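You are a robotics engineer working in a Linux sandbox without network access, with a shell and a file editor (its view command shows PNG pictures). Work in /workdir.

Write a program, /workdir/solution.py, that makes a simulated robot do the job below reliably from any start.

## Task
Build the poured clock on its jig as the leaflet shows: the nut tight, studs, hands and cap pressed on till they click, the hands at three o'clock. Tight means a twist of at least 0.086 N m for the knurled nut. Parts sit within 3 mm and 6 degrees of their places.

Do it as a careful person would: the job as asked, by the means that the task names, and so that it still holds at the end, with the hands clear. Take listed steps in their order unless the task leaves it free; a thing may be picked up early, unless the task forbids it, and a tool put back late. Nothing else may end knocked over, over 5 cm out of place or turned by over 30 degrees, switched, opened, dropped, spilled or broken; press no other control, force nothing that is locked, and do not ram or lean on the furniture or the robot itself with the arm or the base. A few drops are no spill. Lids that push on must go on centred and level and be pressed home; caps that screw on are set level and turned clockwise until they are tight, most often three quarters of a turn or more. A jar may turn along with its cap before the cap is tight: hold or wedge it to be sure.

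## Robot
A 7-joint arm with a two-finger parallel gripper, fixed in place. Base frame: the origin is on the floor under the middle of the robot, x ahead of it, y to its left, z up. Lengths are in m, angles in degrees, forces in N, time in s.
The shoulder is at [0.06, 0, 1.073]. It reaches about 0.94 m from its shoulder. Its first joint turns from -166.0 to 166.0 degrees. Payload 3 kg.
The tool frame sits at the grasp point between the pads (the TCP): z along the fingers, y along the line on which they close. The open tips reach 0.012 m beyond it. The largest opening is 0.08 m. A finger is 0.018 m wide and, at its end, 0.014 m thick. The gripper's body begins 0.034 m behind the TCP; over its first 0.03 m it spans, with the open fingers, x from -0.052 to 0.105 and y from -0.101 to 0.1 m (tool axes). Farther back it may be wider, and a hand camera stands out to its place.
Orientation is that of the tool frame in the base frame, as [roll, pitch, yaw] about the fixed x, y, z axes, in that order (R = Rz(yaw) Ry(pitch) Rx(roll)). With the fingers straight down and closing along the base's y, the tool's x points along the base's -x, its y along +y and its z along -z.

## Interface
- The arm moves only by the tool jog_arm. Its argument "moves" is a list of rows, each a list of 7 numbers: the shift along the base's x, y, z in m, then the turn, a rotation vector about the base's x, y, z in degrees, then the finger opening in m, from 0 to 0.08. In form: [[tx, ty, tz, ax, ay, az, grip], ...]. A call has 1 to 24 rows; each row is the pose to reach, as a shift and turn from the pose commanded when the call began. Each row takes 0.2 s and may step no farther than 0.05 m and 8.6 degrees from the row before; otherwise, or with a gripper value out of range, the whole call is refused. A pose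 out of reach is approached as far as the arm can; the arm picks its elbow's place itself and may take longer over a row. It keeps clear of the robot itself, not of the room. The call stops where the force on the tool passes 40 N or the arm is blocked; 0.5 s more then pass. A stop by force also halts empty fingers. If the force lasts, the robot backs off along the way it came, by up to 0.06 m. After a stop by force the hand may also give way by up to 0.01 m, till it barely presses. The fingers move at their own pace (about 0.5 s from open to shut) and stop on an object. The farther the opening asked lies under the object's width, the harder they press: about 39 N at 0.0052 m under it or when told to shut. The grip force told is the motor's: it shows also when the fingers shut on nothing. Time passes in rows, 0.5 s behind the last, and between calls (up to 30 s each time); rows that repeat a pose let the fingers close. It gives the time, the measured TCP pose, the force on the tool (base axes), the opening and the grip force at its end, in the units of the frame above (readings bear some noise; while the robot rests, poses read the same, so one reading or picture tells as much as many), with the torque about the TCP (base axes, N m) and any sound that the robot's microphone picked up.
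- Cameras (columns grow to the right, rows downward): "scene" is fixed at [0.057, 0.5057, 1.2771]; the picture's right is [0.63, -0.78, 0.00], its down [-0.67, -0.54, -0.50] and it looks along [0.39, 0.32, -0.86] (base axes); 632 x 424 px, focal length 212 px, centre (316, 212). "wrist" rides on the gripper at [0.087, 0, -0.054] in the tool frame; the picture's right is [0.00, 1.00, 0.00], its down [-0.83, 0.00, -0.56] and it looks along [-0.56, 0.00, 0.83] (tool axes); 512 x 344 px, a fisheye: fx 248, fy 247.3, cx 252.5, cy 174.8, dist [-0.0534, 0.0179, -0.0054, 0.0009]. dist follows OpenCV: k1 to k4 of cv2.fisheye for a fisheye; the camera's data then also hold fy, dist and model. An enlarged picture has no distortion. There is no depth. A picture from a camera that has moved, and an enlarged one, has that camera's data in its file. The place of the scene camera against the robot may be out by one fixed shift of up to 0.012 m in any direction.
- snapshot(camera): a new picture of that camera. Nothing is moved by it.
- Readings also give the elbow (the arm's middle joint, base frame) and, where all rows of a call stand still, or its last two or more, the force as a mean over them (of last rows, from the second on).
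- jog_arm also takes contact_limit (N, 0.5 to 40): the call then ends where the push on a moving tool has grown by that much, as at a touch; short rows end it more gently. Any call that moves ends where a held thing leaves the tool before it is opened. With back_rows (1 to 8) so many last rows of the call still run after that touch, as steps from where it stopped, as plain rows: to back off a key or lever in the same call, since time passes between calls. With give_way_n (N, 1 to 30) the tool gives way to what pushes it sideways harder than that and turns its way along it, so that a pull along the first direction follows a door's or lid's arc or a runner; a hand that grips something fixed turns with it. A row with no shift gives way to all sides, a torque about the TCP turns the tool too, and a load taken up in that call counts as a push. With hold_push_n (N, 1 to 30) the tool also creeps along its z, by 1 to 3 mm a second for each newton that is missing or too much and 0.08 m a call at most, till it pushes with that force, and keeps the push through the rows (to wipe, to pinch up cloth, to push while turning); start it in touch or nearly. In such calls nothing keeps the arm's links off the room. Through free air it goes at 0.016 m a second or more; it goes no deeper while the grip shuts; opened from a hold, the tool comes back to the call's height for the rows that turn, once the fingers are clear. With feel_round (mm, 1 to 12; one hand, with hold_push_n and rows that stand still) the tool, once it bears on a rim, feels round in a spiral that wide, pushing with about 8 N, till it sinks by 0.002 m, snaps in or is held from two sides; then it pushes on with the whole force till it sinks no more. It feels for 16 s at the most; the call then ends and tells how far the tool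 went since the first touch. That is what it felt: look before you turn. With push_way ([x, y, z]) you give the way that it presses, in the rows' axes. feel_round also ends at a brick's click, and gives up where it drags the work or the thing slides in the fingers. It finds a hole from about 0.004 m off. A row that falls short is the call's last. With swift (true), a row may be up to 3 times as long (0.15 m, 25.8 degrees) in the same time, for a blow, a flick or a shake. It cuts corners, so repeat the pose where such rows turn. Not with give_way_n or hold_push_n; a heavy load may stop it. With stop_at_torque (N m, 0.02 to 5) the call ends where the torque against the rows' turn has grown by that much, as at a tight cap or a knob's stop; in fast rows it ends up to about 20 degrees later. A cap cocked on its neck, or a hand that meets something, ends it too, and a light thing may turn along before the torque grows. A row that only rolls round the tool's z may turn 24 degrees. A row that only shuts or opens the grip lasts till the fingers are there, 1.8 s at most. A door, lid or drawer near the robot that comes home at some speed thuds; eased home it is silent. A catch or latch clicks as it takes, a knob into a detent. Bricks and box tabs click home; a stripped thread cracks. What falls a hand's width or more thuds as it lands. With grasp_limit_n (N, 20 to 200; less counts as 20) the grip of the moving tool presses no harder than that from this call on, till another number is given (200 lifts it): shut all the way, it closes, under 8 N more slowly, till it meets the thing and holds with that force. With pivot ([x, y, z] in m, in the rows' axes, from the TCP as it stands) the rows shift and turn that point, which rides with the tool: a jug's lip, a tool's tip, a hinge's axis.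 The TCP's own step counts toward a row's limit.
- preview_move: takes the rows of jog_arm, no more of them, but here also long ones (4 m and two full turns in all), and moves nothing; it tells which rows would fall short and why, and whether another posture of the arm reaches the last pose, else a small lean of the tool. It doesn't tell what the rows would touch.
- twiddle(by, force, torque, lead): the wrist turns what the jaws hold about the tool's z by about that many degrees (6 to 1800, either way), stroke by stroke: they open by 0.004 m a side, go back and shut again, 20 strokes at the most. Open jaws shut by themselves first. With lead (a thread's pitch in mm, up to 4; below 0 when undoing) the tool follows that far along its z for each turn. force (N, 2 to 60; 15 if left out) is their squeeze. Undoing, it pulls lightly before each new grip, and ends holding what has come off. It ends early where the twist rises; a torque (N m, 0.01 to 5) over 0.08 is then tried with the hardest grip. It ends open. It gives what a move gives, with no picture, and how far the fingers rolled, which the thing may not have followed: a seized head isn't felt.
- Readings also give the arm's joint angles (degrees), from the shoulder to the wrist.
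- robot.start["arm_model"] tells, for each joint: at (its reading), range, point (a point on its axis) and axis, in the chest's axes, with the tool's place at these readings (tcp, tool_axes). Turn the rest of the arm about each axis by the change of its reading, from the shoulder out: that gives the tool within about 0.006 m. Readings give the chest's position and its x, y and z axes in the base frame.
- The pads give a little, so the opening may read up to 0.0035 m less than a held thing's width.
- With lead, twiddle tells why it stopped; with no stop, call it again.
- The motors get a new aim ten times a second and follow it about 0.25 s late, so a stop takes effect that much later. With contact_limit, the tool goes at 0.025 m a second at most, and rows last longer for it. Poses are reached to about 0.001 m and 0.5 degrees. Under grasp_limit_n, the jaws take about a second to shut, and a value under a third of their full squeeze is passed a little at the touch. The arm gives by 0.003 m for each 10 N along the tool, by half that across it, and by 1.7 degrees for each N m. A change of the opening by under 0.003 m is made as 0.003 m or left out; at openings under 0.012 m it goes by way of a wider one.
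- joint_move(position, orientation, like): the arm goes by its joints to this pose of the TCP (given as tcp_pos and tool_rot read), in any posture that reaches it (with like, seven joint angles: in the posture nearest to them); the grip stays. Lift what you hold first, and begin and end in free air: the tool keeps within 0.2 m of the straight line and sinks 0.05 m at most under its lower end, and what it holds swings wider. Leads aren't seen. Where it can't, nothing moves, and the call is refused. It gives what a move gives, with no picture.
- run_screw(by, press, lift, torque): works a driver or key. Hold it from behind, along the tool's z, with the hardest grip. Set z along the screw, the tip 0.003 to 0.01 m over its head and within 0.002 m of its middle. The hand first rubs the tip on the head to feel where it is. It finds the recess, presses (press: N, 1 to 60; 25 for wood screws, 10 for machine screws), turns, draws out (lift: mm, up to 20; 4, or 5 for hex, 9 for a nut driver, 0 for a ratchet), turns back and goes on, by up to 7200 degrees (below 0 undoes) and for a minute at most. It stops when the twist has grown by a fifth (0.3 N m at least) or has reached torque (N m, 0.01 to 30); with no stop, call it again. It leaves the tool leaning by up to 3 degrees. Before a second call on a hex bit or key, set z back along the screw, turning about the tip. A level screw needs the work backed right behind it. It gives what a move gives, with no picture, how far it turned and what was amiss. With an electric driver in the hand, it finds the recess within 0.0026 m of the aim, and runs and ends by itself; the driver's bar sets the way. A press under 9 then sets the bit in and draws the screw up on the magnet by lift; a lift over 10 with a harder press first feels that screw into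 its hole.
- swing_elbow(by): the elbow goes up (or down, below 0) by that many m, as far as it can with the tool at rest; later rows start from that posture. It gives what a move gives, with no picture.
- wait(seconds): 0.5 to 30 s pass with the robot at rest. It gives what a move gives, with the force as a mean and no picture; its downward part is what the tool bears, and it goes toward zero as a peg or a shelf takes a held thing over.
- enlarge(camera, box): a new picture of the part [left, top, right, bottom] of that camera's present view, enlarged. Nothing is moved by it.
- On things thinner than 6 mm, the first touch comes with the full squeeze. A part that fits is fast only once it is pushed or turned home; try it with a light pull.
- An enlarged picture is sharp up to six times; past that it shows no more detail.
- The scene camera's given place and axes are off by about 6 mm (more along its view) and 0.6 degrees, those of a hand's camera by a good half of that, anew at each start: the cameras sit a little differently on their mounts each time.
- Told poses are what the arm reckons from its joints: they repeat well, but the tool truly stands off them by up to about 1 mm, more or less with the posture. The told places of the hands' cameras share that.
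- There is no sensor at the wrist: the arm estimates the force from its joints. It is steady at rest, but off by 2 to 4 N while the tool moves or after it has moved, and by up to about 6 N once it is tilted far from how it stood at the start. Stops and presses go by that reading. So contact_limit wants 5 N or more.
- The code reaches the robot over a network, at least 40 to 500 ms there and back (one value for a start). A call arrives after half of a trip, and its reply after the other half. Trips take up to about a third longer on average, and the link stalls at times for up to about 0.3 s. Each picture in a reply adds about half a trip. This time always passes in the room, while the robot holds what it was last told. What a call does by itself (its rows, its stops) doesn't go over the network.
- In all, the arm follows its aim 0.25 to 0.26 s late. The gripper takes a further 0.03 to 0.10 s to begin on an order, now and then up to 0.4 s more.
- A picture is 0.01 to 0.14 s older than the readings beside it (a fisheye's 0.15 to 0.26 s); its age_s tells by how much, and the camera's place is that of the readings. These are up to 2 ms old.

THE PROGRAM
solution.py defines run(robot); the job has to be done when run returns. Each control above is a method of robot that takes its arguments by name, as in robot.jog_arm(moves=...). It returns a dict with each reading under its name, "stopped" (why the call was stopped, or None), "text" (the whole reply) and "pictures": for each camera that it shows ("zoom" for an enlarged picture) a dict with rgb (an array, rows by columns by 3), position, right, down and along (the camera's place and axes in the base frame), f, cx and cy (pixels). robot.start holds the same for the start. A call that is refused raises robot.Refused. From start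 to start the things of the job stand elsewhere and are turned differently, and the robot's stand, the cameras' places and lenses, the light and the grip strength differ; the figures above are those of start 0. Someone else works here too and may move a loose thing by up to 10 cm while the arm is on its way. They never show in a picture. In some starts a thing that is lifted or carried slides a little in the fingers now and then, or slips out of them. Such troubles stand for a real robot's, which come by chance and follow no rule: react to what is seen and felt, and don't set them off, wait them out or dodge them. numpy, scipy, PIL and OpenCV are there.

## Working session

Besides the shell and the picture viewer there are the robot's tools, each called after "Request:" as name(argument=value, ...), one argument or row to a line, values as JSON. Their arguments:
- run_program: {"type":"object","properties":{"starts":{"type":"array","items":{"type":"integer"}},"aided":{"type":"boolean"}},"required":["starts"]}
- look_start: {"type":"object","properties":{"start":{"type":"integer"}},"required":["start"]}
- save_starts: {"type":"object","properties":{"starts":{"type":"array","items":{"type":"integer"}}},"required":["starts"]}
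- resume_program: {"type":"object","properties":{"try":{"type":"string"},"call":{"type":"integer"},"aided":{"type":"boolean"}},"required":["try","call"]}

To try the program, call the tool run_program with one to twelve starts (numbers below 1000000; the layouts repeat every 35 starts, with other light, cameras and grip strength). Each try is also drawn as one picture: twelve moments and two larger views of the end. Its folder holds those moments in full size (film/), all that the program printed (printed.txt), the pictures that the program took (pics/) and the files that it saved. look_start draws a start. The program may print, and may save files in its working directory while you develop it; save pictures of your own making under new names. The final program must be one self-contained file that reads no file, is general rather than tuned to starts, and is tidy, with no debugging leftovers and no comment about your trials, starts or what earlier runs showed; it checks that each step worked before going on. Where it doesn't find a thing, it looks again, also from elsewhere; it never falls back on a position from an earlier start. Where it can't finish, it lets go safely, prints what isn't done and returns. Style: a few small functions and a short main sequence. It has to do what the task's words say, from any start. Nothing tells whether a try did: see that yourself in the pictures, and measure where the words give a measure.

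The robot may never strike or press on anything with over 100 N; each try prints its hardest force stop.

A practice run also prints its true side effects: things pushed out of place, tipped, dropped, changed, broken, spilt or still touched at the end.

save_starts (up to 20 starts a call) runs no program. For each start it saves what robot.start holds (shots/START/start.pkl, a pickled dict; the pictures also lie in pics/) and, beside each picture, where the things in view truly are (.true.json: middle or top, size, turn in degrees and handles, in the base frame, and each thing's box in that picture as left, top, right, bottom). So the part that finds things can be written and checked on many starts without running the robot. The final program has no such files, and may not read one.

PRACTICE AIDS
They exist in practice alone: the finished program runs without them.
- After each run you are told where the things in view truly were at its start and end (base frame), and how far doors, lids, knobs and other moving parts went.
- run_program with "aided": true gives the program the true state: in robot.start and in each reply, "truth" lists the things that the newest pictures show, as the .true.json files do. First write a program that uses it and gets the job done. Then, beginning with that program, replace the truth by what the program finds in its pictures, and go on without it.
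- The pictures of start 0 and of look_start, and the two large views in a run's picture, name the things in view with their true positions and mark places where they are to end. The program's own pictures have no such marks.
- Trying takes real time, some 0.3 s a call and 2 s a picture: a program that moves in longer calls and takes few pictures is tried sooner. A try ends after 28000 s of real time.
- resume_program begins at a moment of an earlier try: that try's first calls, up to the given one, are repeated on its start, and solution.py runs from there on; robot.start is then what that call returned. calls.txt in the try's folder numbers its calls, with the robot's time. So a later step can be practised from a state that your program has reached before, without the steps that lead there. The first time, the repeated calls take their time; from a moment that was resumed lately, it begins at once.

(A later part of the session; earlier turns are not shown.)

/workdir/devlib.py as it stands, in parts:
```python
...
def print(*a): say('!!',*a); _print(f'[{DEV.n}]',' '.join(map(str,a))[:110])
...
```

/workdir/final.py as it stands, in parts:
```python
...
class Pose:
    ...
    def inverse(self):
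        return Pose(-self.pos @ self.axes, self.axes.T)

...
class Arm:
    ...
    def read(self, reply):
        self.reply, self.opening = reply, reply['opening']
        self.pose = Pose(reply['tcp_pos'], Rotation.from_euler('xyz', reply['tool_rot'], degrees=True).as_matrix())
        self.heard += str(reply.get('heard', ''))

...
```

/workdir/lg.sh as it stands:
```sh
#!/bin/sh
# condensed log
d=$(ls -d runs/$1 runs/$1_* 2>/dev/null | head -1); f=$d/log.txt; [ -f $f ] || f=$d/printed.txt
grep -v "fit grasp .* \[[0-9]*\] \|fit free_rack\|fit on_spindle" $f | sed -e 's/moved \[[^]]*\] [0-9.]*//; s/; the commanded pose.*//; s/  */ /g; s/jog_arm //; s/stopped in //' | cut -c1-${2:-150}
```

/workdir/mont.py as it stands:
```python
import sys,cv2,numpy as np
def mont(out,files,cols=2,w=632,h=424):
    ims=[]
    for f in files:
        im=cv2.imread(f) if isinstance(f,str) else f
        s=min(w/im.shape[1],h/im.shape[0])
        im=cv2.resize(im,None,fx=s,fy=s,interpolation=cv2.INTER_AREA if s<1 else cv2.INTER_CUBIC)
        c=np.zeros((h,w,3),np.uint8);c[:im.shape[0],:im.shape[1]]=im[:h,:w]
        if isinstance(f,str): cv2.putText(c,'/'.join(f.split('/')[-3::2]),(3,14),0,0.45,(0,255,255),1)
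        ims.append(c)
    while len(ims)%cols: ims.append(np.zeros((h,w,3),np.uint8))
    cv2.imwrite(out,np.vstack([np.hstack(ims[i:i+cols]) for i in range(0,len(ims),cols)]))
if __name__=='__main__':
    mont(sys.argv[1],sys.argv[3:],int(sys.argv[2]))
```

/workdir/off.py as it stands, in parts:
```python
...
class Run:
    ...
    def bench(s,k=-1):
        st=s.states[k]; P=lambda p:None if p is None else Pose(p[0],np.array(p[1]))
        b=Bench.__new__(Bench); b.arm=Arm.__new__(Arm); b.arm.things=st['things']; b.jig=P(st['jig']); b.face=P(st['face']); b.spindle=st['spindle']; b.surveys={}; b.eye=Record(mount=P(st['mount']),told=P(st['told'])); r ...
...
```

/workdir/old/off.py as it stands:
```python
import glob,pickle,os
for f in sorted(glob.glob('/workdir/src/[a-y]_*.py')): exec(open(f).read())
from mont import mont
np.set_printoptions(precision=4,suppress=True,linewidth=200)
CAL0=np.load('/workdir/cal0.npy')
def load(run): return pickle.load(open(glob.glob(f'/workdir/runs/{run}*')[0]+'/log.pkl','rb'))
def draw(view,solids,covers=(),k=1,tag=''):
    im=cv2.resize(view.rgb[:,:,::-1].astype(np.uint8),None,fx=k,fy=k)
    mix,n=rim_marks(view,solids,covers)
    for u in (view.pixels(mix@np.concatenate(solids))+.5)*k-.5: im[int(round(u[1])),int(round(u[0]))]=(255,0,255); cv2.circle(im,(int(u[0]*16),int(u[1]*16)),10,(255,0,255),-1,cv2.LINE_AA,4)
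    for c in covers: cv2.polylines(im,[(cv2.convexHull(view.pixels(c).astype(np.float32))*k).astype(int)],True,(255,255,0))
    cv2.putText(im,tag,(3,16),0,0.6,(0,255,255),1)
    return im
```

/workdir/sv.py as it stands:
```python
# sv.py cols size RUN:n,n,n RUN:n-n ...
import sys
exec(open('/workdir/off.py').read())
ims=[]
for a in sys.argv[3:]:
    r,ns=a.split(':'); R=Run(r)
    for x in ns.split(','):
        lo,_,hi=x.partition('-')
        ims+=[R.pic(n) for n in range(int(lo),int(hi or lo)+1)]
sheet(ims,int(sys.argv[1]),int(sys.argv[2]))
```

```bash
cd /workdir; ls runs/037_start44; cat > w1.py <<'E'
exec(open('/workdir/off.py').read())
R=Run('037_start44')
b=R.bench(-1)
print(b.jig.pos,b.jig.yaw)
seen={}
for n,r in R.raw.items():
    for x in r['truth']:
        if 'white' in x['name']:
            p=np.round(b.jig.inverse()@np.array(x['centre']),3)
            k=x['name']
            if k not in seen or np.linalg.norm(seen[k]-p)>0.004:
                print(n,r['call'],k,p,x['tilt']); seen[k]=p
E
python3 w1.py; ./lg.sh 037_start44 200 | grep '!!\|==\|force'|head -50
```

```text
calls.txt
film
film.png
fits.pkl
log.txt
pics
printed.txt
solution.py
states.pkl
views.pkl
[0.2727 0.5544 0.    ] -45.065248723926814
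1 3 white hour stud [0.141 0.09  0.748] 0
1 3 white hour stud [0.127 0.124 0.748] 0
1 3 white hour stud [0.208 0.029 0.748] 0
1 3 white hour stud [0.095 0.147 0.748] 0
1 3 white hour stud [ 0.197 -0.061  0.755] 0
1 3 white hour stud [ 0.225 -0.08   0.755] 0
2 5 white hour stud [0.141 0.09  0.748] 0
2 5 white hour stud [0.127 0.124 0.748] 0
2 5 white hour stud [0.249 0.08  0.748] 0
2 5 white hour stud [0.208 0.029 0.748] 0
2 5 white hour stud [0.095 0.147 0.748] 0
2 5 white hour stud [ 0.197 -0.061  0.755] 0
2 5 white hour stud [ 0.225 -0.08   0.755] 0
2 5 white hour stud [0.242 0.151 0.748] 0
3 7 white hour stud [0.141 0.09  0.748] 0
3 7 white hour stud [0.127 0.124 0.748] 0
3 7 white hour stud [0.249 0.08  0.748] 0
3 7 white hour stud [0.208 0.029 0.748] 0
3 7 white hour stud [0.095 0.147 0.748] 0
3 7 white hour stud [ 0.197 -0.061  0.755] 0
3 7 white hour stud [ 0.225 -0.08   0.755] 0
3 7 white hour stud [0.242 0.151 0.748] 0
4 9 white hour stud [0.141 0.09  0.748] 0
4 9 white hour stud [0.127 0.124 0.748] 0
4 9 white hour stud [0.249 0.08  0.748] 0
4 9 white hour stud [0.208 0.029 0.748] 0
4 9 white hour stud [0.095 0.147 0.748] 0
4 9 white hour stud [ 0.197 -0.061  0.755] 0
4 9 white hour stud [ 0.225 -0.08   0.755] 0
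5 11 white hour stud [0.141 0.09  0.748] 0
5 11 white hour stud [0.127 0.124 0.748] 0
5 11 white hour stud [0.249 0.08  0.748] 0
5 11 white hour stud [0.208 0.029 0.748] 0
5 11 white hour stud [0.095 0.147 0.748] 0
5 11 white hour stud [ 0.197 -0.061  0.755] 0
5 11 white hour stud [ 0.225 -0.08   0.755] 0
6 13 white hour stud [0.141 0.09  0.748] 0
6 13 white hour stud [0.127 0.124 0.748] 0
6 13 white hour stud [0.208 0.029 0.748] 0
6 13 white hour stud [0.095 0.147 0.748] 0
6 13 white hour stud [ 0.197 -0.061  0.755] 0
6 13 white hour stud [ 0.225 -0.08   0.755] 0
7 15 white hour stud [0.141 0.09  0.748] 0
7 15 white hour stud [0.127 0.124 0.748] 0
7 15 white hour stud [0.208 0.029 0.748] 0
7 15 white hour stud [0.095 0.147 0.748] 0
7 15 white hour stud [ 0.197 -0.061  0.755] 0
7 15 white hour stud [ 0.225 -0.08   0.755] 0
8 17 white hour stud [0.141 0.09  0.748] 0
8 17 white hour stud [0.127 0.124 0.748] 0
8 17 white hour stud [0.208 0.029 0.748] 0
8 17 white hour stud [0.095 0.147 0.748] 0
8 17 white hour stud [ 0.197 -0.061  0.755] 0
8 17 white hour stud [ 0.225 -0.08   0.755] 0
9 19 white hour stud [0.141 0.09  0.748] 0
9 19 white hour stud [0.127 0.124 0.748] 0
9 19 white hour stud [0.208 0.029 0.748] 0
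9 19 white hour stud [0.095 0.147 0.748] 0
9 19 white hour stud [ 0.197 -0.061  0.755] 0
9 19 white hour stud [ 0.225 -0.08   0.755] 0
10 21 white hour stud [0.141 0.09  0.748] 0
10 21 white hour stud [0.127 0.124 0.748] 0
10 21 white hour stud [0.208 0.029 0.748] 0
10 21 white hour stud [0.095 0.147 0.748] 0
10 21 white hour stud [ 0.197 -0.061  0.755] 0
10 21 white hour stud [ 0.225 -0.08   0.755] 0
11 23 white hour stud [0.141 0.09  0.748] 0
11 23 white hour stud [0.127 0.124 0.748] 0
11 23 white hour stud [0.208 0.029 0.748] 0
11 23 white hour stud [0.095 0.147 0.748] 0
11 23 white hour stud [ 0.197 -0.061  0.755] 0
11 23 white hour stud [ 0.225 -0.08   0.755] 0
12 25 white hour stud [0.141 0.09  0.748] 0
12 25 white hour stud [0.127 0.124 0.748] 0
12 25 white hour stud [0.208 0.029 0.748] 0
12 25 white hour stud [0.095 0.147 0.748] 0
12 25 white hour stud [ 0.197 -0.061  0.755] 0
12 25 white hour stud [ 0.225 -0.08   0.755] 0
13 27 white hour stud [0.141 0.09  0.748] 0
13 27 white hour stud [0.127 0.124 0.748] 0
13 27 white hour stud [0.208 0.029 0.748] 0
13 27 white hour stud [0.095 0.147 0.748] 0
13 27 white hour stud [ 0.197 -0.061  0.755] 0
13 27 white hour stud [ 0.225 -0.08   0.755] 0
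14 29 white hour stud [0.141 0.09  0.748] 0
14 29 white hour stud [0.127 0.124 0.748] 0
14 29 white hour stud [0.208 0.029 0.748] 0
14 29 white hour stud [0.095 0.147 0.748] 0
14 29 white hour stud [ 0.197 -0.061  0.755] 0
14 29 white hour stud [ 0.225 -0.08   0.755] 0
15 31 white hour stud [0.141 0.09  0.748] 0
15 31 white hour stud [0.127 0.124 0.748] 0
15 31 white hour stud [0.208 0.029 0.748] 0
15 31 white hour stud [0.095 0.147 0.748] 0
15 31 white hour stud [ 0.197 -0.061  0.755] 0
15 31 white hour stud [ 0.225 -0.08   0.755] 0
16 33 white hour stud [0.141 0.09  0.748] 0
16 33 white hour stud [0.127 0.124 0.748] 0
16 33 white hour stud [0.208 0.029 0.748] 0
16 33 white hour stud [0.095 0.147 0.748] 0
16 33 white hour stud [ 0.197 -0.061  0.755] 0
16 33 white hour stud [ 0.225 -0.08   0.755] 0
17 35 white hour stud [0.141 0.09  0.748] 0
17 35 white hour stud [0.127 0.124 0.748] 0
17 35 white hour stud [0.208 0.029 0.748] 0
17 35 white hour stud [0.095 0.147 0.748] 0
17 35 white hour stud [ 0.197 -0.061  0.755] 0
17 35 white hour stud [ 0.225 -0.08   0.755] 0
18 37 white hour stud [0.141 0.09  0.748] 0
18 37 white hour stud [0.127 0.124 0.748] 0
18 37 white hour stud [0.249 0.08  0.748] 0
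18 37 white hour stud [0.208 0.029 0.748] 0
18 37 white hour stud [0.095 0.147 0.748] 0
18 37 white hour stud [ 0.197 -0.061  0.755] 0
18 37 white hour stud [ 0.225 -0.08   0.755] 0
19 39 white hour stud [0.141 0.09  0.748] 0
19 39 white hour stud [0.127 0.124 0.748] 0
19 39 white hour stud [0.208 0.029 0.748] 0
19 39 white hour stud [0.095 0.147 0.748] 0
19 39 white hour stud [ 0.197 -0.061  0.755] 0
19 39 white hour stud [ 0.225 -0.08   0.755] 0
20 41 white hour stud [0.141 0.09  0.748] 0
20 41 white hour stud [0.127 0.124 0.748] 0
20 41 white hour stud [0.208 0.029 0.748] 0
20 41 white hour stud [0.095 0.147 0.748] 0
20 41 white hour stud [ 0.197 -0.061  0.755] 0
20 41 white hour stud [ 0.225 -0.08   0.755] 0
21 43 white hour stud [0.141 0.09  0.748] 0
21 43 white hour stud [0.127 0.124 0.748] 0
21 43 white hour stud [0.208 0.029 0.748] 0
21 43 white hour stud [0.095 0.147 0.748] 0
21 43 white hour stud [ 0.197 -0.061  0.755] 0
21 43 white hour stud [ 0.225 -0.08   0.755] 0
22 49 white hour stud [0.141 0.09  0.748] 0
22 49 white hour stud [0.127 0.124 0.748] 0
22 49 white hour stud [0.208 0.029 0.748] 0
22 49 white hour stud [0.095 0.147 0.748] 0
22 49 white hour stud [ 0.197 -0.061  0.755] 0
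22 49 white hour stud [ 0.225 -0.08   0.755] 0
23 61 white hour stud [0.141 0.09  0.748] 0
23 61 white hour stud [0.127 0.124 0.748] 0
23 61 white hour stud [0.208 0.029 0.748] 0
23 61 white hour stud [0.095 0.147 0.748] 0
23 61 white hour stud [ 0.197 -0.061  0.755] 0
23 61 white hour stud [ 0.225 -0.08   0.755] 0
24 63 white hour stud [0.141 0.09  0.748] 0
24 63 white hour stud [0.127 0.124 0.748] 0
24 63 white hour stud [0.208 0.029 0.748] 0
24 63 white hour stud [0.095 0.147 0.748] 0
24 63 white hour stud [ 0.197 -0.061  0.755] 0
24 63 white hour stud [ 0.225 -0.08   0.755] 0
25 65 white hour stud [0.141 0.09  0.748] 0
25 65 white hour stud [0.127 0.124 0.748] 0
25 65 white hour stud [0.249 0.08  0.748] 0
25 65 white hour stud [0.208 0.029 0.748] 0
25 65 white hour stud [0.095 0.147 0.748] 0
25 65 white hour stud [ 0.197 -0.061  0.755] 0
25 65 white hour stud [ 0.225 -0.08   0.755] 0
25 65 white hour stud [0.242 0.151 0.748] 0
26 67 white hour stud [0.141 0.09  0.748] 0
26 67 white hour stud [0.127 0.124 0.748] 0
26 67 white hour stud [0.208 0.029 0.748] 0
26 67 white hour stud [0.095 0.147 0.748] 0
26 67 white hour stud [ 0.197 -0.061  0.755] 0
26 67 white hour stud [ 0.225 -0.08   0.755] 0
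27 69 white hour stud [0.141 0.09  0.748] 0
27 69 white hour stud [0.127 0.124 0.748] 0
27 69 white hour stud [0.208 0.029 0.748] 0
27 69 white hour stud [0.095 0.147 0.748] 0
27 69 white hour stud [ 0.197 -0.061  0.755] 0
27 69 white hour stud [ 0.225 -0.08   0.755] 0
28 71 white hour stud [0.141 0.09  0.748] 0
28 71 white hour stud [0.127 0.124 0.748] 0
28 71 white hour stud [0.249 0.08  0.748] 0
28 71 white hour stud [0.208 0.029 0.748] 0
28 71 white hour stud [0.095 0.147 0.748] 0
28 71 white hour stud [ 0.197 -0.061  0.755] 0
28 71 white hour stud [ 0.225 -0.08   0.755] 0
29 73 white hour stud [0.141 0.09  0.748] 0
29 73 white hour stud [0.127 0.124 0.748] 0
29 73 white hour stud [0.208 0.029 0.748] 0
29 73 white hour stud [0.095 0.147 0.748] 0
29 73 white hour stud [ 0.197 -0.061  0.755] 0
29 73 white hour stud [ 0.225 -0.08   0.755] 0
30 75 white hour stud [0.141 0.09  0.748] 0
30 75 white hour stud [0.127 0.124 0.748] 0
30 75 white hour stud [0.208 0.029 0.748] 0
30 75 white hour stud [0.095 0.147 0.748] 0
30 75 white hour stud [ 0.197 -0.061  0.755] 0
30 75 white hour stud [ 0.225 -0.08   0.755] 0
31 77 white hour stud [0.141 0.09  0.748] 0
31 77 white hour stud [0.127 0.124 0.748] 0
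31 77 white hour stud [0.208 0.029 0.748] 0
31 77 white hour stud [0.095 0.147 0.748] 0
31 77 white hour stud [ 0.197 -0.061  0.755] 0
31 77 white hour stud [ 0.225 -0.08   0.755] 0
32 82 white hour stud [0.141 0.09  0.748] 0
32 82 white hour stud [0.127 0.124 0.748] 0
32 82 white hour stud [0.208 0.029 0.748] 0
32 82 white hour stud [0.095 0.147 0.748] 0
32 82 white hour stud [ 0.197 -0.061  0.755] 0
32 82 white hour stud [ 0.225 -0.08   0.755] 0
33 88 white hour stud [0.141 0.09  0.748] 0
33 88 white hour stud [0.127 0.124 0.748] 0
33 88 white hour stud [0.249 0.08  0.748] 0
33 88 white hour stud [0.208 0.029 0.748] 0
33 88 white hour stud [0.095 0.147 0.748] 0
33 88 white hour stud [ 0.197 -0.061  0.755] 0
33 88 white hour stud [ 0.225 -0.08   0.755] 0
33 88 white hour stud [0.242 0.151 0.748] 0
34 90 white hour stud [0.141 0.09  0.748] 0
34 90 white hour stud [0.127 0.124 0.748] 0
34 90 white hour stud [0.208 0.029 0.748] 0
34 90 white hour stud [0.095 0.147 0.748] 0
34 90 white hour stud [ 0.197 -0.061  0.755] 0
34 90 white hour stud [ 0.225 -0.08   0.755] 0
35 92 white hour stud [0.141 0.09  0.748] 0
35 92 white hour stud [0.127 0.124 0.748] 0
35 92 white hour stud [0.208 0.029 0.748] 0
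35 92 white hour stud [0.095 0.147 0.748] 0
35 92 white hour stud [ 0.197 -0.061  0.755] 0
35 92 white hour stud [ 0.225 -0.08   0.755] 0
36 94 white hour stud [0.141 0.09  0.748] 0
36 94 white hour stud [0.127 0.124 0.748] 0
36 94 white hour stud [0.249 0.08  0.748] 0
36 94 white hour stud [0.208 0.029 0.748] 0
36 94 white hour stud [0.095 0.147 0.748] 0
36 94 white hour stud [ 0.197 -0.061  0.755] 0
36 94 white hour stud [ 0.225 -0.08   0.755] 0
37 96 white hour stud [0.141 0.09  0.748] 0
37 96 white hour stud [0.127 0.124 0.748] 0
37 96 white hour stud [0.249 0.08  0.748] 0
37 96 white hour stud [0.208 0.029 0.748] 0
37 96 white hour stud [0.095 0.147 0.748] 0
37 96 white hour stud [ 0.197 -0.061  0.755] 0
37 96 white hour stud [ 0.225 -0.08   0.755] 0
38 98 white hour stud [0.141 0.09  0.748] 0
38 98 white hour stud [0.127 0.124 0.748] 0
38 98 white hour stud [0.208 0.029 0.748] 0
38 98 white hour stud [0.095 0.147 0.748] 0
38 98 white hour stud [ 0.197 -0.061  0.755] 0
38 98 white hour stud [ 0.225 -0.08   0.755] 0
39 100 white hour stud [0.141 0.09  0.748] 0
39 100 white hour stud [0.127 0.124 0.748] 0
39 100 white hour stud [0.208 0.029 0.748] 0
39 100 white hour stud [0.095 0.147 0.748] 0
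39 100 white hour stud [ 0.197 -0.061  0.755] 0
39 100 white hour stud [ 0.225 -0.08   0.755] 0
40 102 white hour stud [0.141 0.09  0.748] 0
40 102 white hour stud [0.127 0.124 0.748] 0
40 102 white hour stud [0.208 0.029 0.748] 0
40 102 white hour stud [0.095 0.147 0.748] 0
40 102 white hour stud [ 0.197 -0.061  0.755] 0
40 102 white hour stud [ 0.225 -0.08   0.755] 0
41 108 white hour stud [0.141 0.09  0.748] 0
41 108 white hour stud [0.127 0.124 0.748] 0
41 108 white hour stud [0.208 0.029 0.748] 0
41 108 white hour stud [0.095 0.147 0.748] 0
41 108 white hour stud [ 0.197 -0.061  0.755] 0
41 108 white hour stud [ 0.225 -0.08   0.755] 0
42 118 white hour stud [0.141 0.09  0.748] 0
42 118 white hour stud [0.127 0.124 0.748] 0
42 118 white hour stud [0.208 0.029 0.748] 0
42 118 white hour stud [0.095 0.147 0.748] 0
42 118 white hour stud [ 0.197 -0.061  0.755] 0
42 118 white hour stud [ 0.225 -0.08   0.755] 0
43 120 white hour stud [0.141 0.09  0.748] 0
43 120 white hour stud [0.127 0.124 0.748] 0
43 120 white hour stud [0.208 0.029 0.748] 0
43 120 white hour stud [0.095 0.147 0.748] 0
43 120 white hour stud [ 0.197 -0.061  0.755] 0
43 120 white hour stud [ 0.225 -0.08   0.755] 0
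44 122 white hour stud [0.141 0.09  0.748] 0
44 122 white hour stud [0.127 0.124 0.748] 0
44 122 white hour stud [0.208 0.029 0.748] 0
44 122 white hour stud [0.095 0.147 0.748] 0
44 122 white hour stud [ 0.197 -0.061  0.755] 0
44 122 white hour stud [ 0.225 -0.08   0.755] 0
45 131 white hour stud [0.141 0.09  0.748] 0
45 131 white hour stud [0.127 0.124 0.748] 0
45 131 white hour stud [0.208 0.029 0.748] 0
45 131 white hour stud [0.095 0.147 0.748] 0
45 131 white hour stud [ 0.197 -0.061  0.755] 0
45 131 white hour stud [ 0.225 -0.08   0.755] 0
46 132 white hour stud [0.141 0.09  0.748] 0
46 132 white hour stud [0.127 0.124 0.748] 0
46 132 white hour stud [0.208 0.029 0.748] 0
46 132 white hour stud [0.095 0.147 0.748] 0
46 132 white hour stud [ 0.197 -0.061  0.755] 0
46 132 white hour stud [ 0.225 -0.08   0.755] 0
47 145 white hour stud [0.141 0.09  0.748] 0
47 145 white hour stud [0.127 0.124 0.748] 0
47 145 white hour stud [0.208 0.029 0.748] 0
47 145 white hour stud [0.095 0.147 0.748] 0
47 145 white hour stud [ 0.197 -0.061  0.755] 0
47 145 white hour stud [ 0.225 -0.08   0.755] 0
48 147 white hour stud [0.141 0.09  0.748] 0
48 147 white hour stud [0.127 0.124 0.748] 0
48 147 white hour stud [0.208 0.029 0.748] 0
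48 147 white hour stud [0.095 0.147 0.748] 0
48 147 white hour stud [ 0.197 -0.061  0.755] 0
48 147 white hour stud [ 0.225 -0.08   0.755] 0
49 149 white hour stud [0.141 0.09  0.748] 0
49 149 white hour stud [0.127 0.124 0.748] 0
49 149 white hour stud [0.249 0.08  0.748] 0
49 149 white hour stud [0.208 0.029 0.748] 0
49 149 white hour stud [0.095 0.147 0.748] 0
49 149 white hour stud [ 0.197 -0.061  0.755] 0
49 149 white hour stud [ 0.225 -0.08   0.755] 0
50 151 white hour stud [0.141 0.09  0.748] 0
50 151 white hour stud [0.127 0.124 0.748] 0
50 151 white hour stud [0.208 0.029 0.748] 0
50 151 white hour stud [0.095 0.147 0.748] 0
50 151 white hour stud [ 0.197 -0.061  0.755] 0
50 151 white hour stud [ 0.225 -0.08   0.755] 0
51 153 white hour stud [0.141 0.09  0.748] 0
51 153 white hour stud [0.127 0.124 0.748] 0
51 153 white hour stud [0.208 0.029 0.748] 0
51 153 white hour stud [0.095 0.147 0.748] 0
51 153 white hour stud [ 0.197 -0.061  0.755] 0
51 153 white hour stud [ 0.225 -0.08   0.755] 0
52 155 white hour stud [0.141 0.09  0.748] 0
52 155 white hour stud [0.127 0.124 0.748] 0
52 155 white hour stud [0.208 0.029 0.748] 0
52 155 white hour stud [0.095 0.147 0.748] 0
52 155 white hour stud [ 0.197 -0.061  0.755] 0
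52 155 white hour stud [ 0.225 -0.08   0.755] 0
53 161 white hour stud [0.141 0.09  0.748] 0
53 161 white hour stud [0.127 0.124 0.748] 0
53 161 white hour stud [0.208 0.029 0.748] 0
53 161 white hour stud [0.095 0.147 0.748] 0
< truncated lines 343-2265 >
...e hour stud [-0.052  0.031  0.786] 0
349 918 white hour stud [ 0.051 -0.03   0.786] 0
349 918 white hour stud [ 0.028 -0.053  0.786] 0
350 920 white hour stud [-0.053 -0.028  0.786] 0
350 920 white hour stud [0.109 0.038 0.748] 180
350 920 white hour stud [0.052 0.029 0.786] 0
350 920 white hour stud [-0.052  0.031  0.786] 0
350 920 white hour stud [ 0.051 -0.03   0.786] 0
350 920 white hour stud [ 0.028 -0.053  0.786] 0
351 922 white hour stud [-0.053 -0.028  0.786] 0
351 922 white hour stud [0.109 0.038 0.748] 180
351 922 white hour stud [0.031 0.052 0.786] 0
351 922 white hour stud [0.052 0.029 0.786] 0
351 922 white hour stud [-0.052  0.031  0.786] 0
351 922 white hour stud [ 0.051 -0.03   0.786] 0
351 922 white hour stud [ 0.028 -0.053  0.786] 0
352 924 white hour stud [-0.053 -0.028  0.786] 0
352 924 white hour stud [0.109 0.038 0.748] 180
352 924 white hour stud [0.031 0.052 0.786] 0
352 924 white hour stud [0.052 0.029 0.786] 0
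352 924 white hour stud [-0.052  0.031  0.786] 0
352 924 white hour stud [ 0.051 -0.03   0.786] 0
352 924 white hour stud [ 0.028 -0.053  0.786] 0
353 926 white hour stud [-0.053 -0.028  0.786] 0
353 926 white hour stud [0.109 0.038 0.748] 180
353 926 white hour stud [0.052 0.029 0.786] 0
353 926 white hour stud [-0.052  0.031  0.786] 0
353 926 white hour stud [ 0.051 -0.03   0.786] 0
353 926 white hour stud [ 0.028 -0.053  0.786] 0
354 928 white hour stud [-0.053 -0.028  0.786] 0
354 928 white hour stud [0.109 0.038 0.748] 180
354 928 white hour stud [0.052 0.029 0.786] 0
354 928 white hour stud [-0.052  0.031  0.786] 0
354 928 white hour stud [ 0.051 -0.03   0.786] 0
354 928 white hour stud [ 0.028 -0.053  0.786] 0
355 930 white hour stud [-0.053 -0.028  0.786] 0
355 930 white hour stud [0.109 0.038 0.748] 180
355 930 white hour stud [0.031 0.052 0.786] 0
355 930 white hour stud [0.052 0.029 0.786] 0
355 930 white hour stud [-0.052  0.031  0.786] 0
355 930 white hour stud [ 0.051 -0.03   0.786] 0
355 930 white hour stud [ 0.028 -0.053  0.786] 0
356 932 white hour stud [-0.053 -0.028  0.786] 0
356 932 white hour stud [0.109 0.038 0.748] 180
356 932 white hour stud [0.052 0.029 0.786] 0
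356 932 white hour stud [-0.052  0.031  0.786] 0
356 932 white hour stud [ 0.051 -0.03   0.786] 0
356 932 white hour stud [ 0.028 -0.053  0.786] 0
357 934 white hour stud [-0.053 -0.028  0.786] 0
357 934 white hour stud [0.109 0.038 0.748] 180
357 934 white hour stud [0.052 0.029 0.786] 0
357 934 white hour stud [-0.052  0.031  0.786] 0
357 934 white hour stud [ 0.051 -0.03   0.786] 0
357 934 white hour stud [ 0.028 -0.053  0.786] 0
358 936 white hour stud [-0.053 -0.028  0.786] 0
358 936 white hour stud [0.109 0.038 0.748] 180
358 936 white hour stud [0.031 0.052 0.786] 0
358 936 white hour stud [0.052 0.029 0.786] 0
358 936 white hour stud [-0.052  0.031  0.786] 0
358 936 white hour stud [ 0.051 -0.03   0.786] 0
358 936 white hour stud [ 0.028 -0.053  0.786] 0
358 936 white hour stud [-0.032 -0.051  0.786] 0
359 938 white hour stud [-0.053 -0.028  0.786] 0
359 938 white hour stud [0.109 0.038 0.748] 180
359 938 white hour stud [0.052 0.029 0.786] 0
359 938 white hour stud [-0.052  0.031  0.786] 0
359 938 white hour stud [ 0.051 -0.03   0.786] 0
359 938 white hour stud [ 0.028 -0.053  0.786] 0
360 940 white hour stud [-0.053 -0.028  0.786] 0
360 940 white hour stud [0.109 0.038 0.748] 180
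360 940 white hour stud [0.052 0.029 0.786] 0
360 940 white hour stud [-0.052  0.031  0.786] 0
360 940 white hour stud [ 0.051 -0.03   0.786] 0
360 940 white hour stud [ 0.028 -0.053  0.786] 0
361 942 white hour stud [-0.053 -0.028  0.786] 0
361 942 white hour stud [0.109 0.038 0.748] 180
361 942 white hour stud [0.052 0.029 0.786] 0
361 942 white hour stud [-0.052  0.031  0.786] 0
361 942 white hour stud [ 0.051 -0.03   0.786] 0
361 942 white hour stud [ 0.028 -0.053  0.786] 0
362 944 white hour stud [-0.053 -0.028  0.786] 0
362 944 white hour stud [0.109 0.038 0.748] 180
362 944 white hour stud [0.052 0.029 0.786] 0
362 944 white hour stud [-0.052  0.031  0.786] 0
362 944 white hour stud [ 0.051 -0.03   0.786] 0
362 944 white hour stud [ 0.028 -0.053  0.786] 0
363 946 white hour stud [-0.053 -0.028  0.786] 0
363 946 white hour stud [0.109 0.038 0.748] 180
363 946 white hour stud [0.052 0.029 0.786] 0
363 946 white hour stud [-0.052  0.031  0.786] 0
363 946 white hour stud [ 0.051 -0.03   0.786] 0
363 946 white hour stud [ 0.028 -0.053  0.786] 0
364 948 white hour stud [-0.053 -0.028  0.786] 0
364 948 white hour stud [0.109 0.038 0.748] 180
364 948 white hour stud [0.052 0.029 0.786] 0
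364 948 white hour stud [-0.052  0.031  0.786] 0
364 948 white hour stud [ 0.051 -0.03   0.786] 0
364 948 white hour stud [ 0.028 -0.053  0.786] 0
365 950 white hour stud [-0.053 -0.028  0.786] 0
365 950 white hour stud [0.109 0.038 0.748] 180
365 950 white hour stud [0.052 0.029 0.786] 0
365 950 white hour stud [-0.052  0.031  0.786] 0
365 950 white hour stud [ 0.051 -0.03   0.786] 0
365 950 white hour stud [ 0.028 -0.053  0.786] 0
365 950 white hour stud [-0.032 -0.051  0.786] 0
366 952 white hour stud [-0.053 -0.028  0.786] 0
366 952 white hour stud [0.109 0.038 0.748] 180
366 952 white hour stud [0.052 0.029 0.786] 0
366 952 white hour stud [-0.052  0.031  0.786] 0
366 952 white hour stud [ 0.051 -0.03   0.786] 0
366 952 white hour stud [ 0.028 -0.053  0.786] 0
367 954 white hour stud [-0.053 -0.028  0.786] 0
367 954 white hour stud [0.109 0.038 0.748] 180
367 954 white hour stud [0.052 0.029 0.786] 0
367 954 white hour stud [-0.052  0.031  0.786] 0
367 954 white hour stud [ 0.051 -0.03   0.786] 0
367 954 white hour stud [ 0.028 -0.053  0.786] 0
368 956 white hour stud [-0.053 -0.028  0.786] 0
368 956 white hour stud [0.109 0.038 0.748] 180
368 956 white hour stud [0.052 0.029 0.786] 0
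368 956 white hour stud [-0.052  0.031  0.786] 0
368 956 white hour stud [ 0.051 -0.03   0.786] 0
368 956 white hour stud [ 0.028 -0.053  0.786] 0
369 958 white hour stud [-0.053 -0.028  0.786] 0
369 958 white hour stud [0.109 0.038 0.748] 180
369 958 white hour stud [0.052 0.029 0.786] 0
369 958 white hour stud [-0.052  0.031  0.786] 0
369 958 white hour stud [ 0.051 -0.03   0.786] 0
369 958 white hour stud [ 0.028 -0.053  0.786] 0
370 960 white hour stud [-0.053 -0.028  0.786] 0
370 960 white hour stud [0.109 0.038 0.748] 180
370 960 white hour stud [0.052 0.029 0.786] 0
370 960 white hour stud [-0.052  0.031  0.786] 0
370 960 white hour stud [ 0.051 -0.03   0.786] 0
370 960 white hour stud [ 0.028 -0.053  0.786] 0
371 962 white hour stud [-0.053 -0.028  0.786] 0
371 962 white hour stud [0.109 0.038 0.748] 180
371 962 white hour stud [0.052 0.029 0.786] 0
371 962 white hour stud [-0.052  0.031  0.786] 0
371 962 white hour stud [ 0.051 -0.03   0.786] 0
371 962 white hour stud [ 0.028 -0.053  0.786] 0
372 964 white hour stud [-0.053 -0.028  0.786] 0
372 964 white hour stud [0.109 0.038 0.748] 180
372 964 white hour stud [0.052 0.029 0.786] 0
372 964 white hour stud [-0.052  0.031  0.786] 0
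372 964 white hour stud [ 0.051 -0.03   0.786] 0
372 964 white hour stud [ 0.028 -0.053  0.786] 0
373 966 white hour stud [-0.053 -0.028  0.786] 0
373 966 white hour stud [0.109 0.038 0.748] 180
373 966 white hour stud [0.052 0.029 0.786] 0
373 966 white hour stud [-0.052  0.031  0.786] 0
373 966 white hour stud [ 0.051 -0.03   0.786] 0
373 966 white hour stud [ 0.028 -0.053  0.786] 0
374 968 white hour stud [-0.053 -0.028  0.786] 0
374 968 white hour stud [0.109 0.038 0.748] 180
374 968 white hour stud [0.052 0.029 0.786] 0
374 968 white hour stud [-0.052  0.031  0.786] 0
374 968 white hour stud [ 0.051 -0.03   0.786] 0
374 968 white hour stud [ 0.028 -0.053  0.786] 0
375 970 white hour stud [-0.053 -0.028  0.786] 0
375 970 white hour stud [0.109 0.038 0.748] 180
375 970 white hour stud [0.052 0.029 0.786] 0
375 970 white hour stud [-0.052  0.031  0.786] 0
375 970 white hour stud [ 0.051 -0.03   0.786] 0
375 970 white hour stud [ 0.028 -0.053  0.786] 0
376 972 white hour stud [-0.053 -0.028  0.786] 0
376 972 white hour stud [0.109 0.038 0.748] 180
376 972 white hour stud [0.031 0.052 0.786] 0
376 972 white hour stud [0.052 0.029 0.786] 0
376 972 white hour stud [-0.052  0.031  0.786] 0
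376 972 white hour stud [ 0.051 -0.03   0.786] 0
376 972 white hour stud [ 0.028 -0.053  0.786] 0
376 972 white hour stud [-0.032 -0.051  0.786] 0
377 974 white hour stud [-0.053 -0.028  0.786] 0
377 974 white hour stud [0.109 0.038 0.748] 180
377 974 white hour stud [0.052 0.029 0.786] 0
377 974 white hour stud [-0.052  0.031  0.786] 0
377 974 white hour stud [ 0.051 -0.03   0.786] 0
377 974 white hour stud [ 0.028 -0.053  0.786] 0
377 974 white hour stud [-0.032 -0.051  0.786] 0
378 976 white hour stud [-0.053 -0.028  0.786] 0
378 976 white hour stud [0.109 0.038 0.748] 180
378 976 white hour stud [0.052 0.029 0.786] 0
378 976 white hour stud [-0.052  0.031  0.786] 0
378 976 white hour stud [ 0.051 -0.03   0.786] 0
378 976 white hour stud [ 0.028 -0.053  0.786] 0
378 976 white hour stud [-0.032 -0.051  0.786] 0
379 978 white hour stud [-0.053 -0.028  0.786] 0
379 978 white hour stud [0.109 0.038 0.748] 180
379 978 white hour stud [0.052 0.029 0.786] 0
379 978 white hour stud [-0.052  0.031  0.786] 0
379 978 white hour stud [ 0.051 -0.03   0.786] 0
379 978 white hour stud [ 0.028 -0.053  0.786] 0
379 978 white hour stud [-0.032 -0.051  0.786] 0
380 980 white hour stud [-0.053 -0.028  0.786] 0
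380 980 white hour stud [0.109 0.038 0.748] 180
380 980 white hour stud [0.052 0.029 0.786] 0
380 980 white hour stud [-0.052  0.031  0.786] 0
380 980 white hour stud [ 0.051 -0.03   0.786] 0
380 980 white hour stud [ 0.028 -0.053  0.786] 0
380 980 white hour stud [-0.032 -0.051  0.786] 0
381 982 white hour stud [-0.053 -0.028  0.786] 0
381 982 white hour stud [0.109 0.038 0.748] 180
381 982 white hour stud [0.052 0.029 0.786] 0
381 982 white hour stud [-0.052  0.031  0.786] 0
381 982 white hour stud [ 0.051 -0.03   0.786] 0
381 982 white hour stud [ 0.028 -0.053  0.786] 0
381 982 white hour stud [-0.032 -0.051  0.786] 0
382 984 white hour stud [-0.053 -0.028  0.786] 0
382 984 white hour stud [0.109 0.038 0.748] 180
382 984 white hour stud [0.052 0.029 0.786] 0
382 984 white hour stud [-0.052  0.031  0.786] 0
382 984 white hour stud [ 0.051 -0.03   0.786] 0
382 984 white hour stud [ 0.028 -0.053  0.786] 0
382 984 white hour stud [-0.032 -0.051  0.786] 0
383 986 white hour stud [-0.053 -0.028  0.786] 0
383 986 white hour stud [0.109 0.038 0.748] 180
383 986 white hour stud [0.031 0.052 0.786] 0
383 986 white hour stud [0.052 0.029 0.786] 0
383 986 white hour stud [-0.052  0.031  0.786] 0
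383 986 white hour stud [ 0.051 -0.03   0.786] 0
383 986 white hour stud [ 0.028 -0.053  0.786] 0
383 986 white hour stud [-0.032 -0.051  0.786] 0
384 988 white hour stud [-0.053 -0.028  0.786] 0
384 988 white hour stud [0.109 0.038 0.748] 180
384 988 white hour stud [0.052 0.029 0.786] 0
384 988 white hour stud [-0.052  0.031  0.786] 0
384 988 white hour stud [ 0.051 -0.03   0.786] 0
384 988 white hour stud [ 0.028 -0.053  0.786] 0
385 990 white hour stud [-0.053 -0.028  0.786] 0
385 990 white hour stud [0.109 0.038 0.748] 180
385 990 white hour stud [0.052 0.029 0.786] 0
385 990 white hour stud [-0.052  0.031  0.786] 0
385 990 white hour stud [ 0.051 -0.03   0.786] 0
385 990 white hour stud [ 0.028 -0.053  0.786] 0
386 992 white hour stud [-0.053 -0.028  0.786] 0
386 992 white hour stud [0.109 0.038 0.748] 180
386 992 white hour stud [0.052 0.029 0.786] 0
386 992 white hour stud [-0.052  0.031  0.786] 0
386 992 white hour stud [ 0.051 -0.03   0.786] 0
386 992 white hour stud [ 0.028 -0.053  0.786] 0
386 992 white hour stud [-0.032 -0.051  0.786] 0
387 994 white hour stud [-0.053 -0.028  0.786] 0
387 994 white hour stud [0.109 0.038 0.748] 180
387 994 white hour stud [0.052 0.029 0.786] 0
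387 994 white hour stud [-0.052  0.031  0.786] 0
387 994 white hour stud [ 0.051 -0.03   0.786] 0
387 994 white hour stud [ 0.028 -0.053  0.786] 0
388 996 white hour stud [-0.053 -0.028  0.786] 0
388 996 white hour stud [0.109 0.038 0.748] 180
388 996 white hour stud [0.052 0.029 0.786] 0
388 996 white hour stud [-0.052  0.031  0.786] 0
388 996 white hour stud [ 0.051 -0.03   0.786] 0
388 996 white hour stud [ 0.028 -0.053  0.786] 0
389 998 white hour stud [-0.053 -0.028  0.786] 0
389 998 white hour stud [0.109 0.038 0.748] 180
389 998 white hour stud [0.052 0.029 0.786] 0
389 998 white hour stud [-0.052  0.031  0.786] 0
389 998 white hour stud [ 0.051 -0.03   0.786] 0
389 998 white hour stud [ 0.028 -0.053  0.786] 0
390 1000 white hour stud [-0.053 -0.028  0.786] 0
390 1000 white hour stud [0.109 0.038 0.748] 180
390 1000 white hour stud [0.052 0.029 0.786] 0
390 1000 white hour stud [-0.052  0.031  0.786] 0
390 1000 white hour stud [ 0.051 -0.03   0.786] 0
390 1000 white hour stud [ 0.028 -0.053  0.786] 0
391 1002 white hour stud [-0.053 -0.028  0.786] 0
391 1002 white hour stud [0.109 0.038 0.748] 180
391 1002 white hour stud [0.031 0.052 0.786] 0
391 1002 white hour stud [0.052 0.029 0.786] 0
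391 1002 white hour stud [-0.052  0.031  0.786] 0
391 1002 white hour stud [ 0.051 -0.03   0.786] 0
391 1002 white hour stud [ 0.028 -0.053  0.786] 0
391 1002 white hour stud [-0.032 -0.051  0.786] 0
[0 0] == look_round real 0 cpu 2
[35 46] == seat_movement real 67 cpu 9
[63 101] == clear_studs real 141 cpu 12
[94 150] == put_washer rubber washer real 206 cpu 18
[115 187] == lay_face real 251 cpu 22
[137 235] == seat_face real 327 cpu 24
[142 244] == measure_face real 337 cpu 24
[147 252] == put_washer brass washer real 347 cpu 24
[168 291] == start_nut real 403 cpu 29
[186 325] == tighten_nut real 448 cpu 34
[214 525] == measure_face real 770 cpu 35
[218 530] == set_stud 12 real 776 cpu 35
[238 574] == set_stud 3 real 827 cpu 42
[259 609] == set_stud 6 real 877 cpu 49
[280 646] == set_stud 9 real 946 cpu 58
[301 686] == set_stud 1 real 1009 cpu 64
[322 726] == set_stud 2 real 1065 cpu 70
[343 765] == set_stud 4 real 1123 cpu 77
[363 805] == set_stud 5 real 1186 cpu 86
[374 824] # [0.3744, 0.3388, 0.7702] F [0.3, -0.2, 0.3] w 0.0104 row 3: the force on the tool passed its limit at 40 N (the 
[383 838] == set_stud 7 real 1238 cpu 92
[406 876] == set_stud 8 real 1295 cpu 97
[432 921] == set_stud 10 real 1358 cpu 103
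[441 937] !! set_stud: it is no longer where it was
[443 940] == set_stud 10 real 1383 cpu 110
[465 979] == set_stud 11 real 1444 cpu 116
[538 1079] !! set_stud: no white stud was found
[539 1083] == set_stud 11 real 1589 cpu 141
[633 1207] !! set_stud: no white stud was found
[634 1208] == set_stud 11 real 1782 cpu 174
[740 1351] !! set_stud: no white stud was found
[741 1354] == set_stud 11 real 2017 cpu 215
[867 1519] !! set_stud: no white stud was found
[868 1520] == set_stud 11 real 2269 cpu 256
[1002 1707] !! set_stud: no white stud was found
[1003 1709] !! Stopped at the stud at 11: set_stud failed again and again. Not done: the stud at 11, finding the spindle, the hour hand, the minute hand, the cap
```

```bash
cd /workdir; python3 sv.py 3 600 037_start44:126-130,135; ls runs/037_start44/film | head
```

```text
00_0s.png
01_32s.png
02_99s.png
03_145s.png
04_207s.png
05_298s.png
06_594s.png
07_824s.png
08_1017s.png
09_1193s.png
```

View /workdir/pics/m.png

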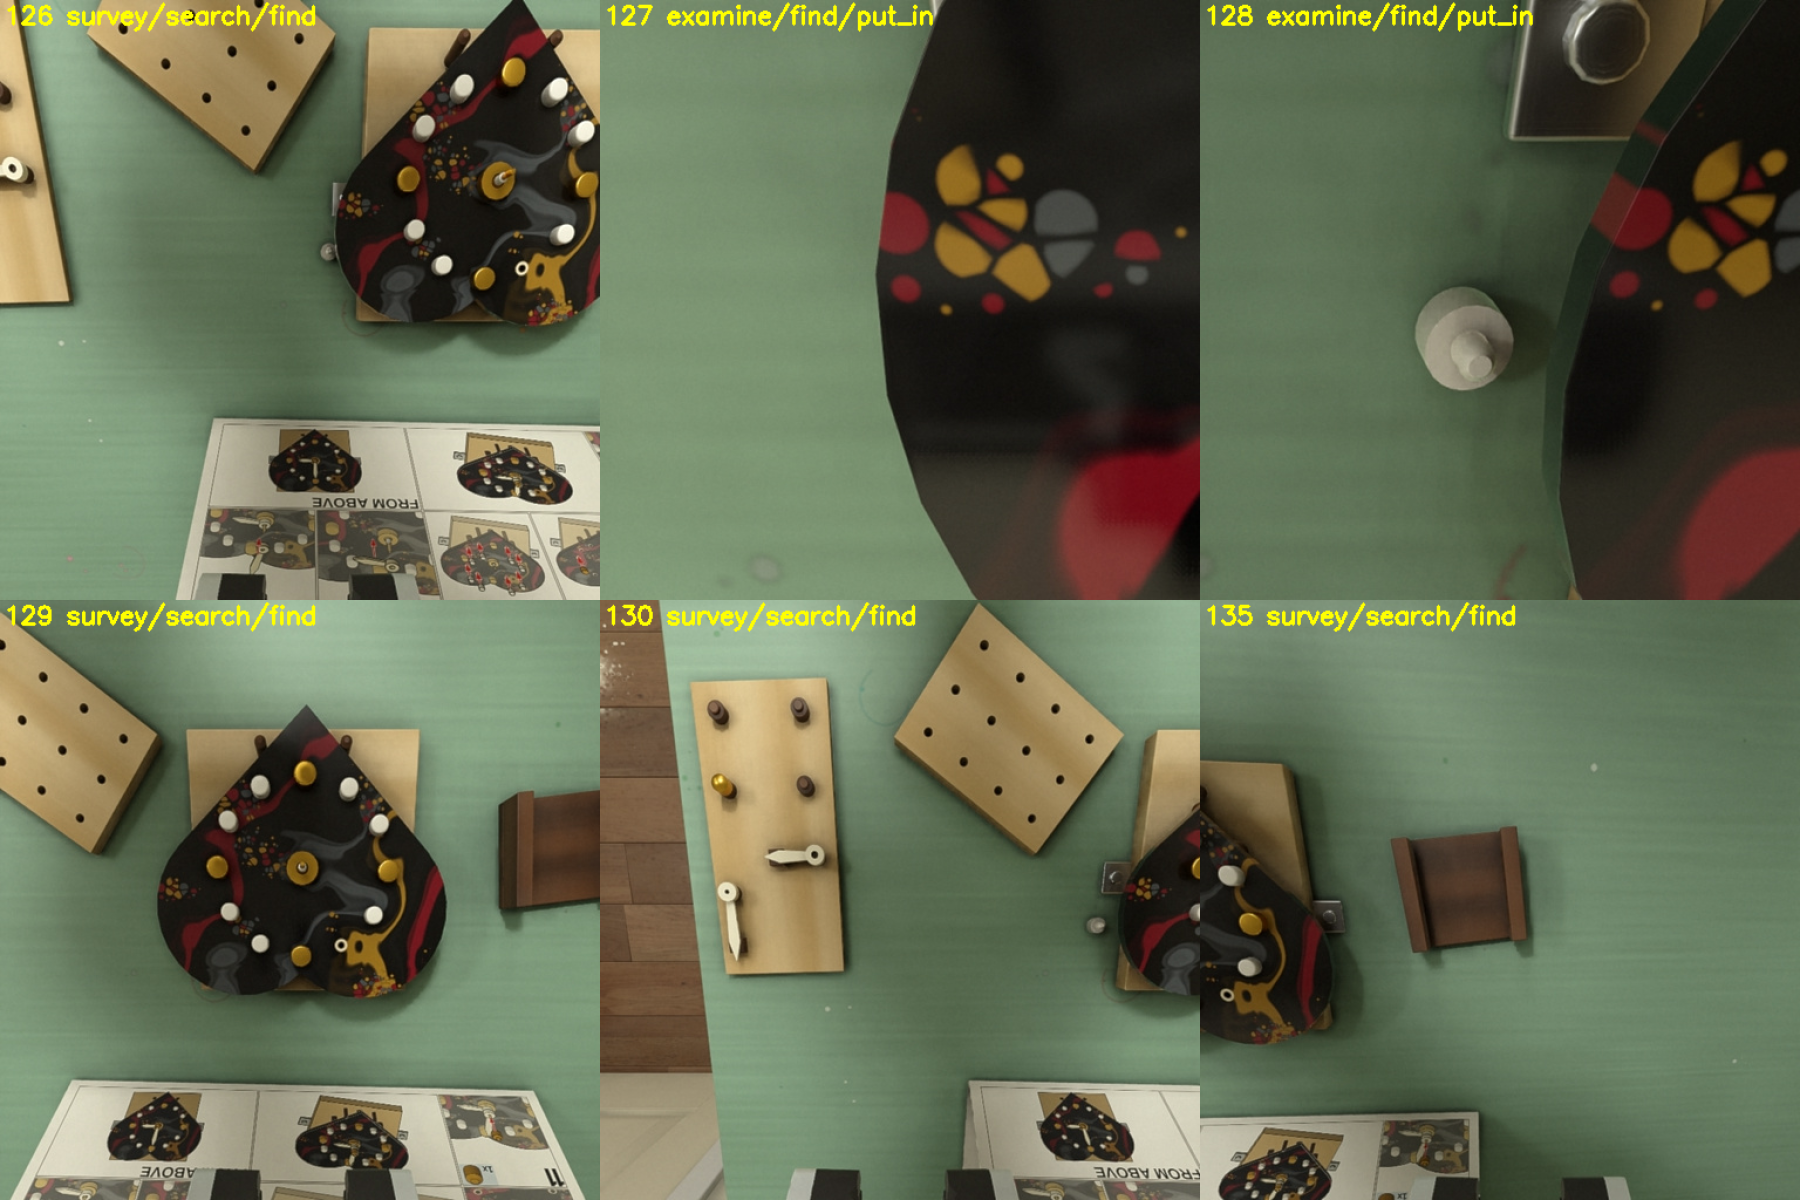

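```bash
cd /workdir; cat > w1.py <<'E'
import sys
exec(open('/workdir/off.py').read())
R=Run(sys.argv[1])
b=R.bench(-1)
seen=[]
for n,r in R.raw.items():
    for x in r['truth']:
        if sys.argv[2] in x['name']:
            p=np.round(b.jig.inverse()@np.array(x['centre']),3)
            if all(np.linalg.norm(q-p)>0.004 for q in seen) and p[2]<0.78:
                print(n,r['call'],x['name'],p,x['tilt'],x['yaw']); seen.append(p)
E
python3 w1.py 037_start44 white; python3 w1.py 037_start44 rack; grep -n '^\[37[0-9] ' runs/037_start44/log.txt | cut -c1-330; sed -n 370,378p runs/037_start44/calls.txt | cut -c1-300
```

```text
1 3 white hour stud [0.141 0.09  0.748] 0 -143.0
1 3 white hour stud [0.127 0.124 0.748] 0 -102.0
1 3 white hour stud [0.208 0.029 0.748] 0 67.0
1 3 white hour stud [0.095 0.147 0.748] 0 131.0
1 3 white hour stud [ 0.197 -0.061  0.755] 0 100.0
1 3 white hour stud [ 0.225 -0.08   0.755] 0 100.0
2 5 white hour stud [0.249 0.08  0.748] 0 -125.0
2 5 white hour stud [0.242 0.151 0.748] 0 51.0
119 441 white hour stud [0.109 0.038 0.748] 180 -17.0
216:[370 813]   fit examine white stud 0 [99, 100] [0.3746 0.3385 0.7586] yaw 0.2 tilt 0.0 q 1.00 | true [ 0.4  0.5 -3.6] yaw 100.0 tilt 0 z [0.747, 0.763]
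217:[370 813]   grip at [ 0.225 -0.08   0.759] yaw -15 lean 0 shift 0 tips -1.5 w 0.012 clear [106.  92.  37. 105.  83.] over -319
218:[370 813]   grip at [ 0.225 -0.08   0.759] yaw -15 lean 0 shift 0 tips -1.5 w 0.012 clear [106.  92.  37. 105.  83.] over -319
219:[370 813]   grip at [ 0.225 -0.08   0.759] yaw -15 lean 0 shift 0 tips -1.5 w 0.012 clear [106.  92.  37. 105.  83.] over -319
220:[370 813]   grip at [ 0.225 -0.08   0.759] yaw -15 lean 0 shift 0 tips -1.5 w 0.012 clear [106.  92.  37. 105.  83.] over -319
221:[372 820]   fit grasp white stud [99, 100, 101] [0.3746 0.3385 0.7586] yaw 0.4 tilt 0.3 q 1.00 moved [ 0.  -0.1 -0.1] 0.3 | true [ 0.4  0.5 -3.6] yaw 100.0 tilt 0 z [0.747, 0.763]
222:[372 820]   fit grasp white stud [101] [0.3745 0.3382 0.7587] yaw 0.4 tilt 0.3 q 1.00 moved [-0.1 -0.2  0.1] 0.0 | true [ 0.5  0.8 -3.7] yaw 100.0 tilt 0 z [0.747, 0.763]
223:[374 824]    # jog_arm [0.3744, 0.3388, 0.7702] F [0.3, -0.2, 0.3] w 0.0104 stopped in row 3: the force on the tool passed its limit at 40 N (the  
224:[377 829]   fit take_aim white stud [102] [0.2552 0.4985 0.8115] yaw 104.7 tilt 0.2 q 0.60 moved [-0.  -0.  -0.1] 0.1 | true [-0.2 -0.5 -2.5] yaw -157.0 tilt 0 z [0.8, 0.817]
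225:[377 829]   fit take_aim ring [102] [0.2559 0.4977 0.785 ] yaw 0.0 tilt 0.0 q 1.00 moved [ 0.8 -0.4  0. ] 0.0 
226:[377 829]   held [ 0.0228  0.0362 11.7297] w 0.0104 37.8 aim-pose [-0.0297 -0.1916 -0.0382] [55, 23, 12, 130, -10, 28, -59]
227:[379 833]    # jog_arm [0.256, 0.4982, 0.8021] F [0.8, -0.1, -0.1] w 0.0104 stopped in row 7: touch; the commanded pose now lies on the row's line 
228:[379 833]   lowered: tool-goal [0.0546 0.4418 0.8702] F [0.8, -0.1, -0.1]
370 813.0 s enlarge
371 819.7 s jog_arm
372 819.8 s enlarge
373 823.2 s jog_arm
374 824.3 s jog_arm
375 825.4 s jog_arm
376 829.4 s jog_arm
377 829.5 s enlarge
378 830.9 s jog_arm
```

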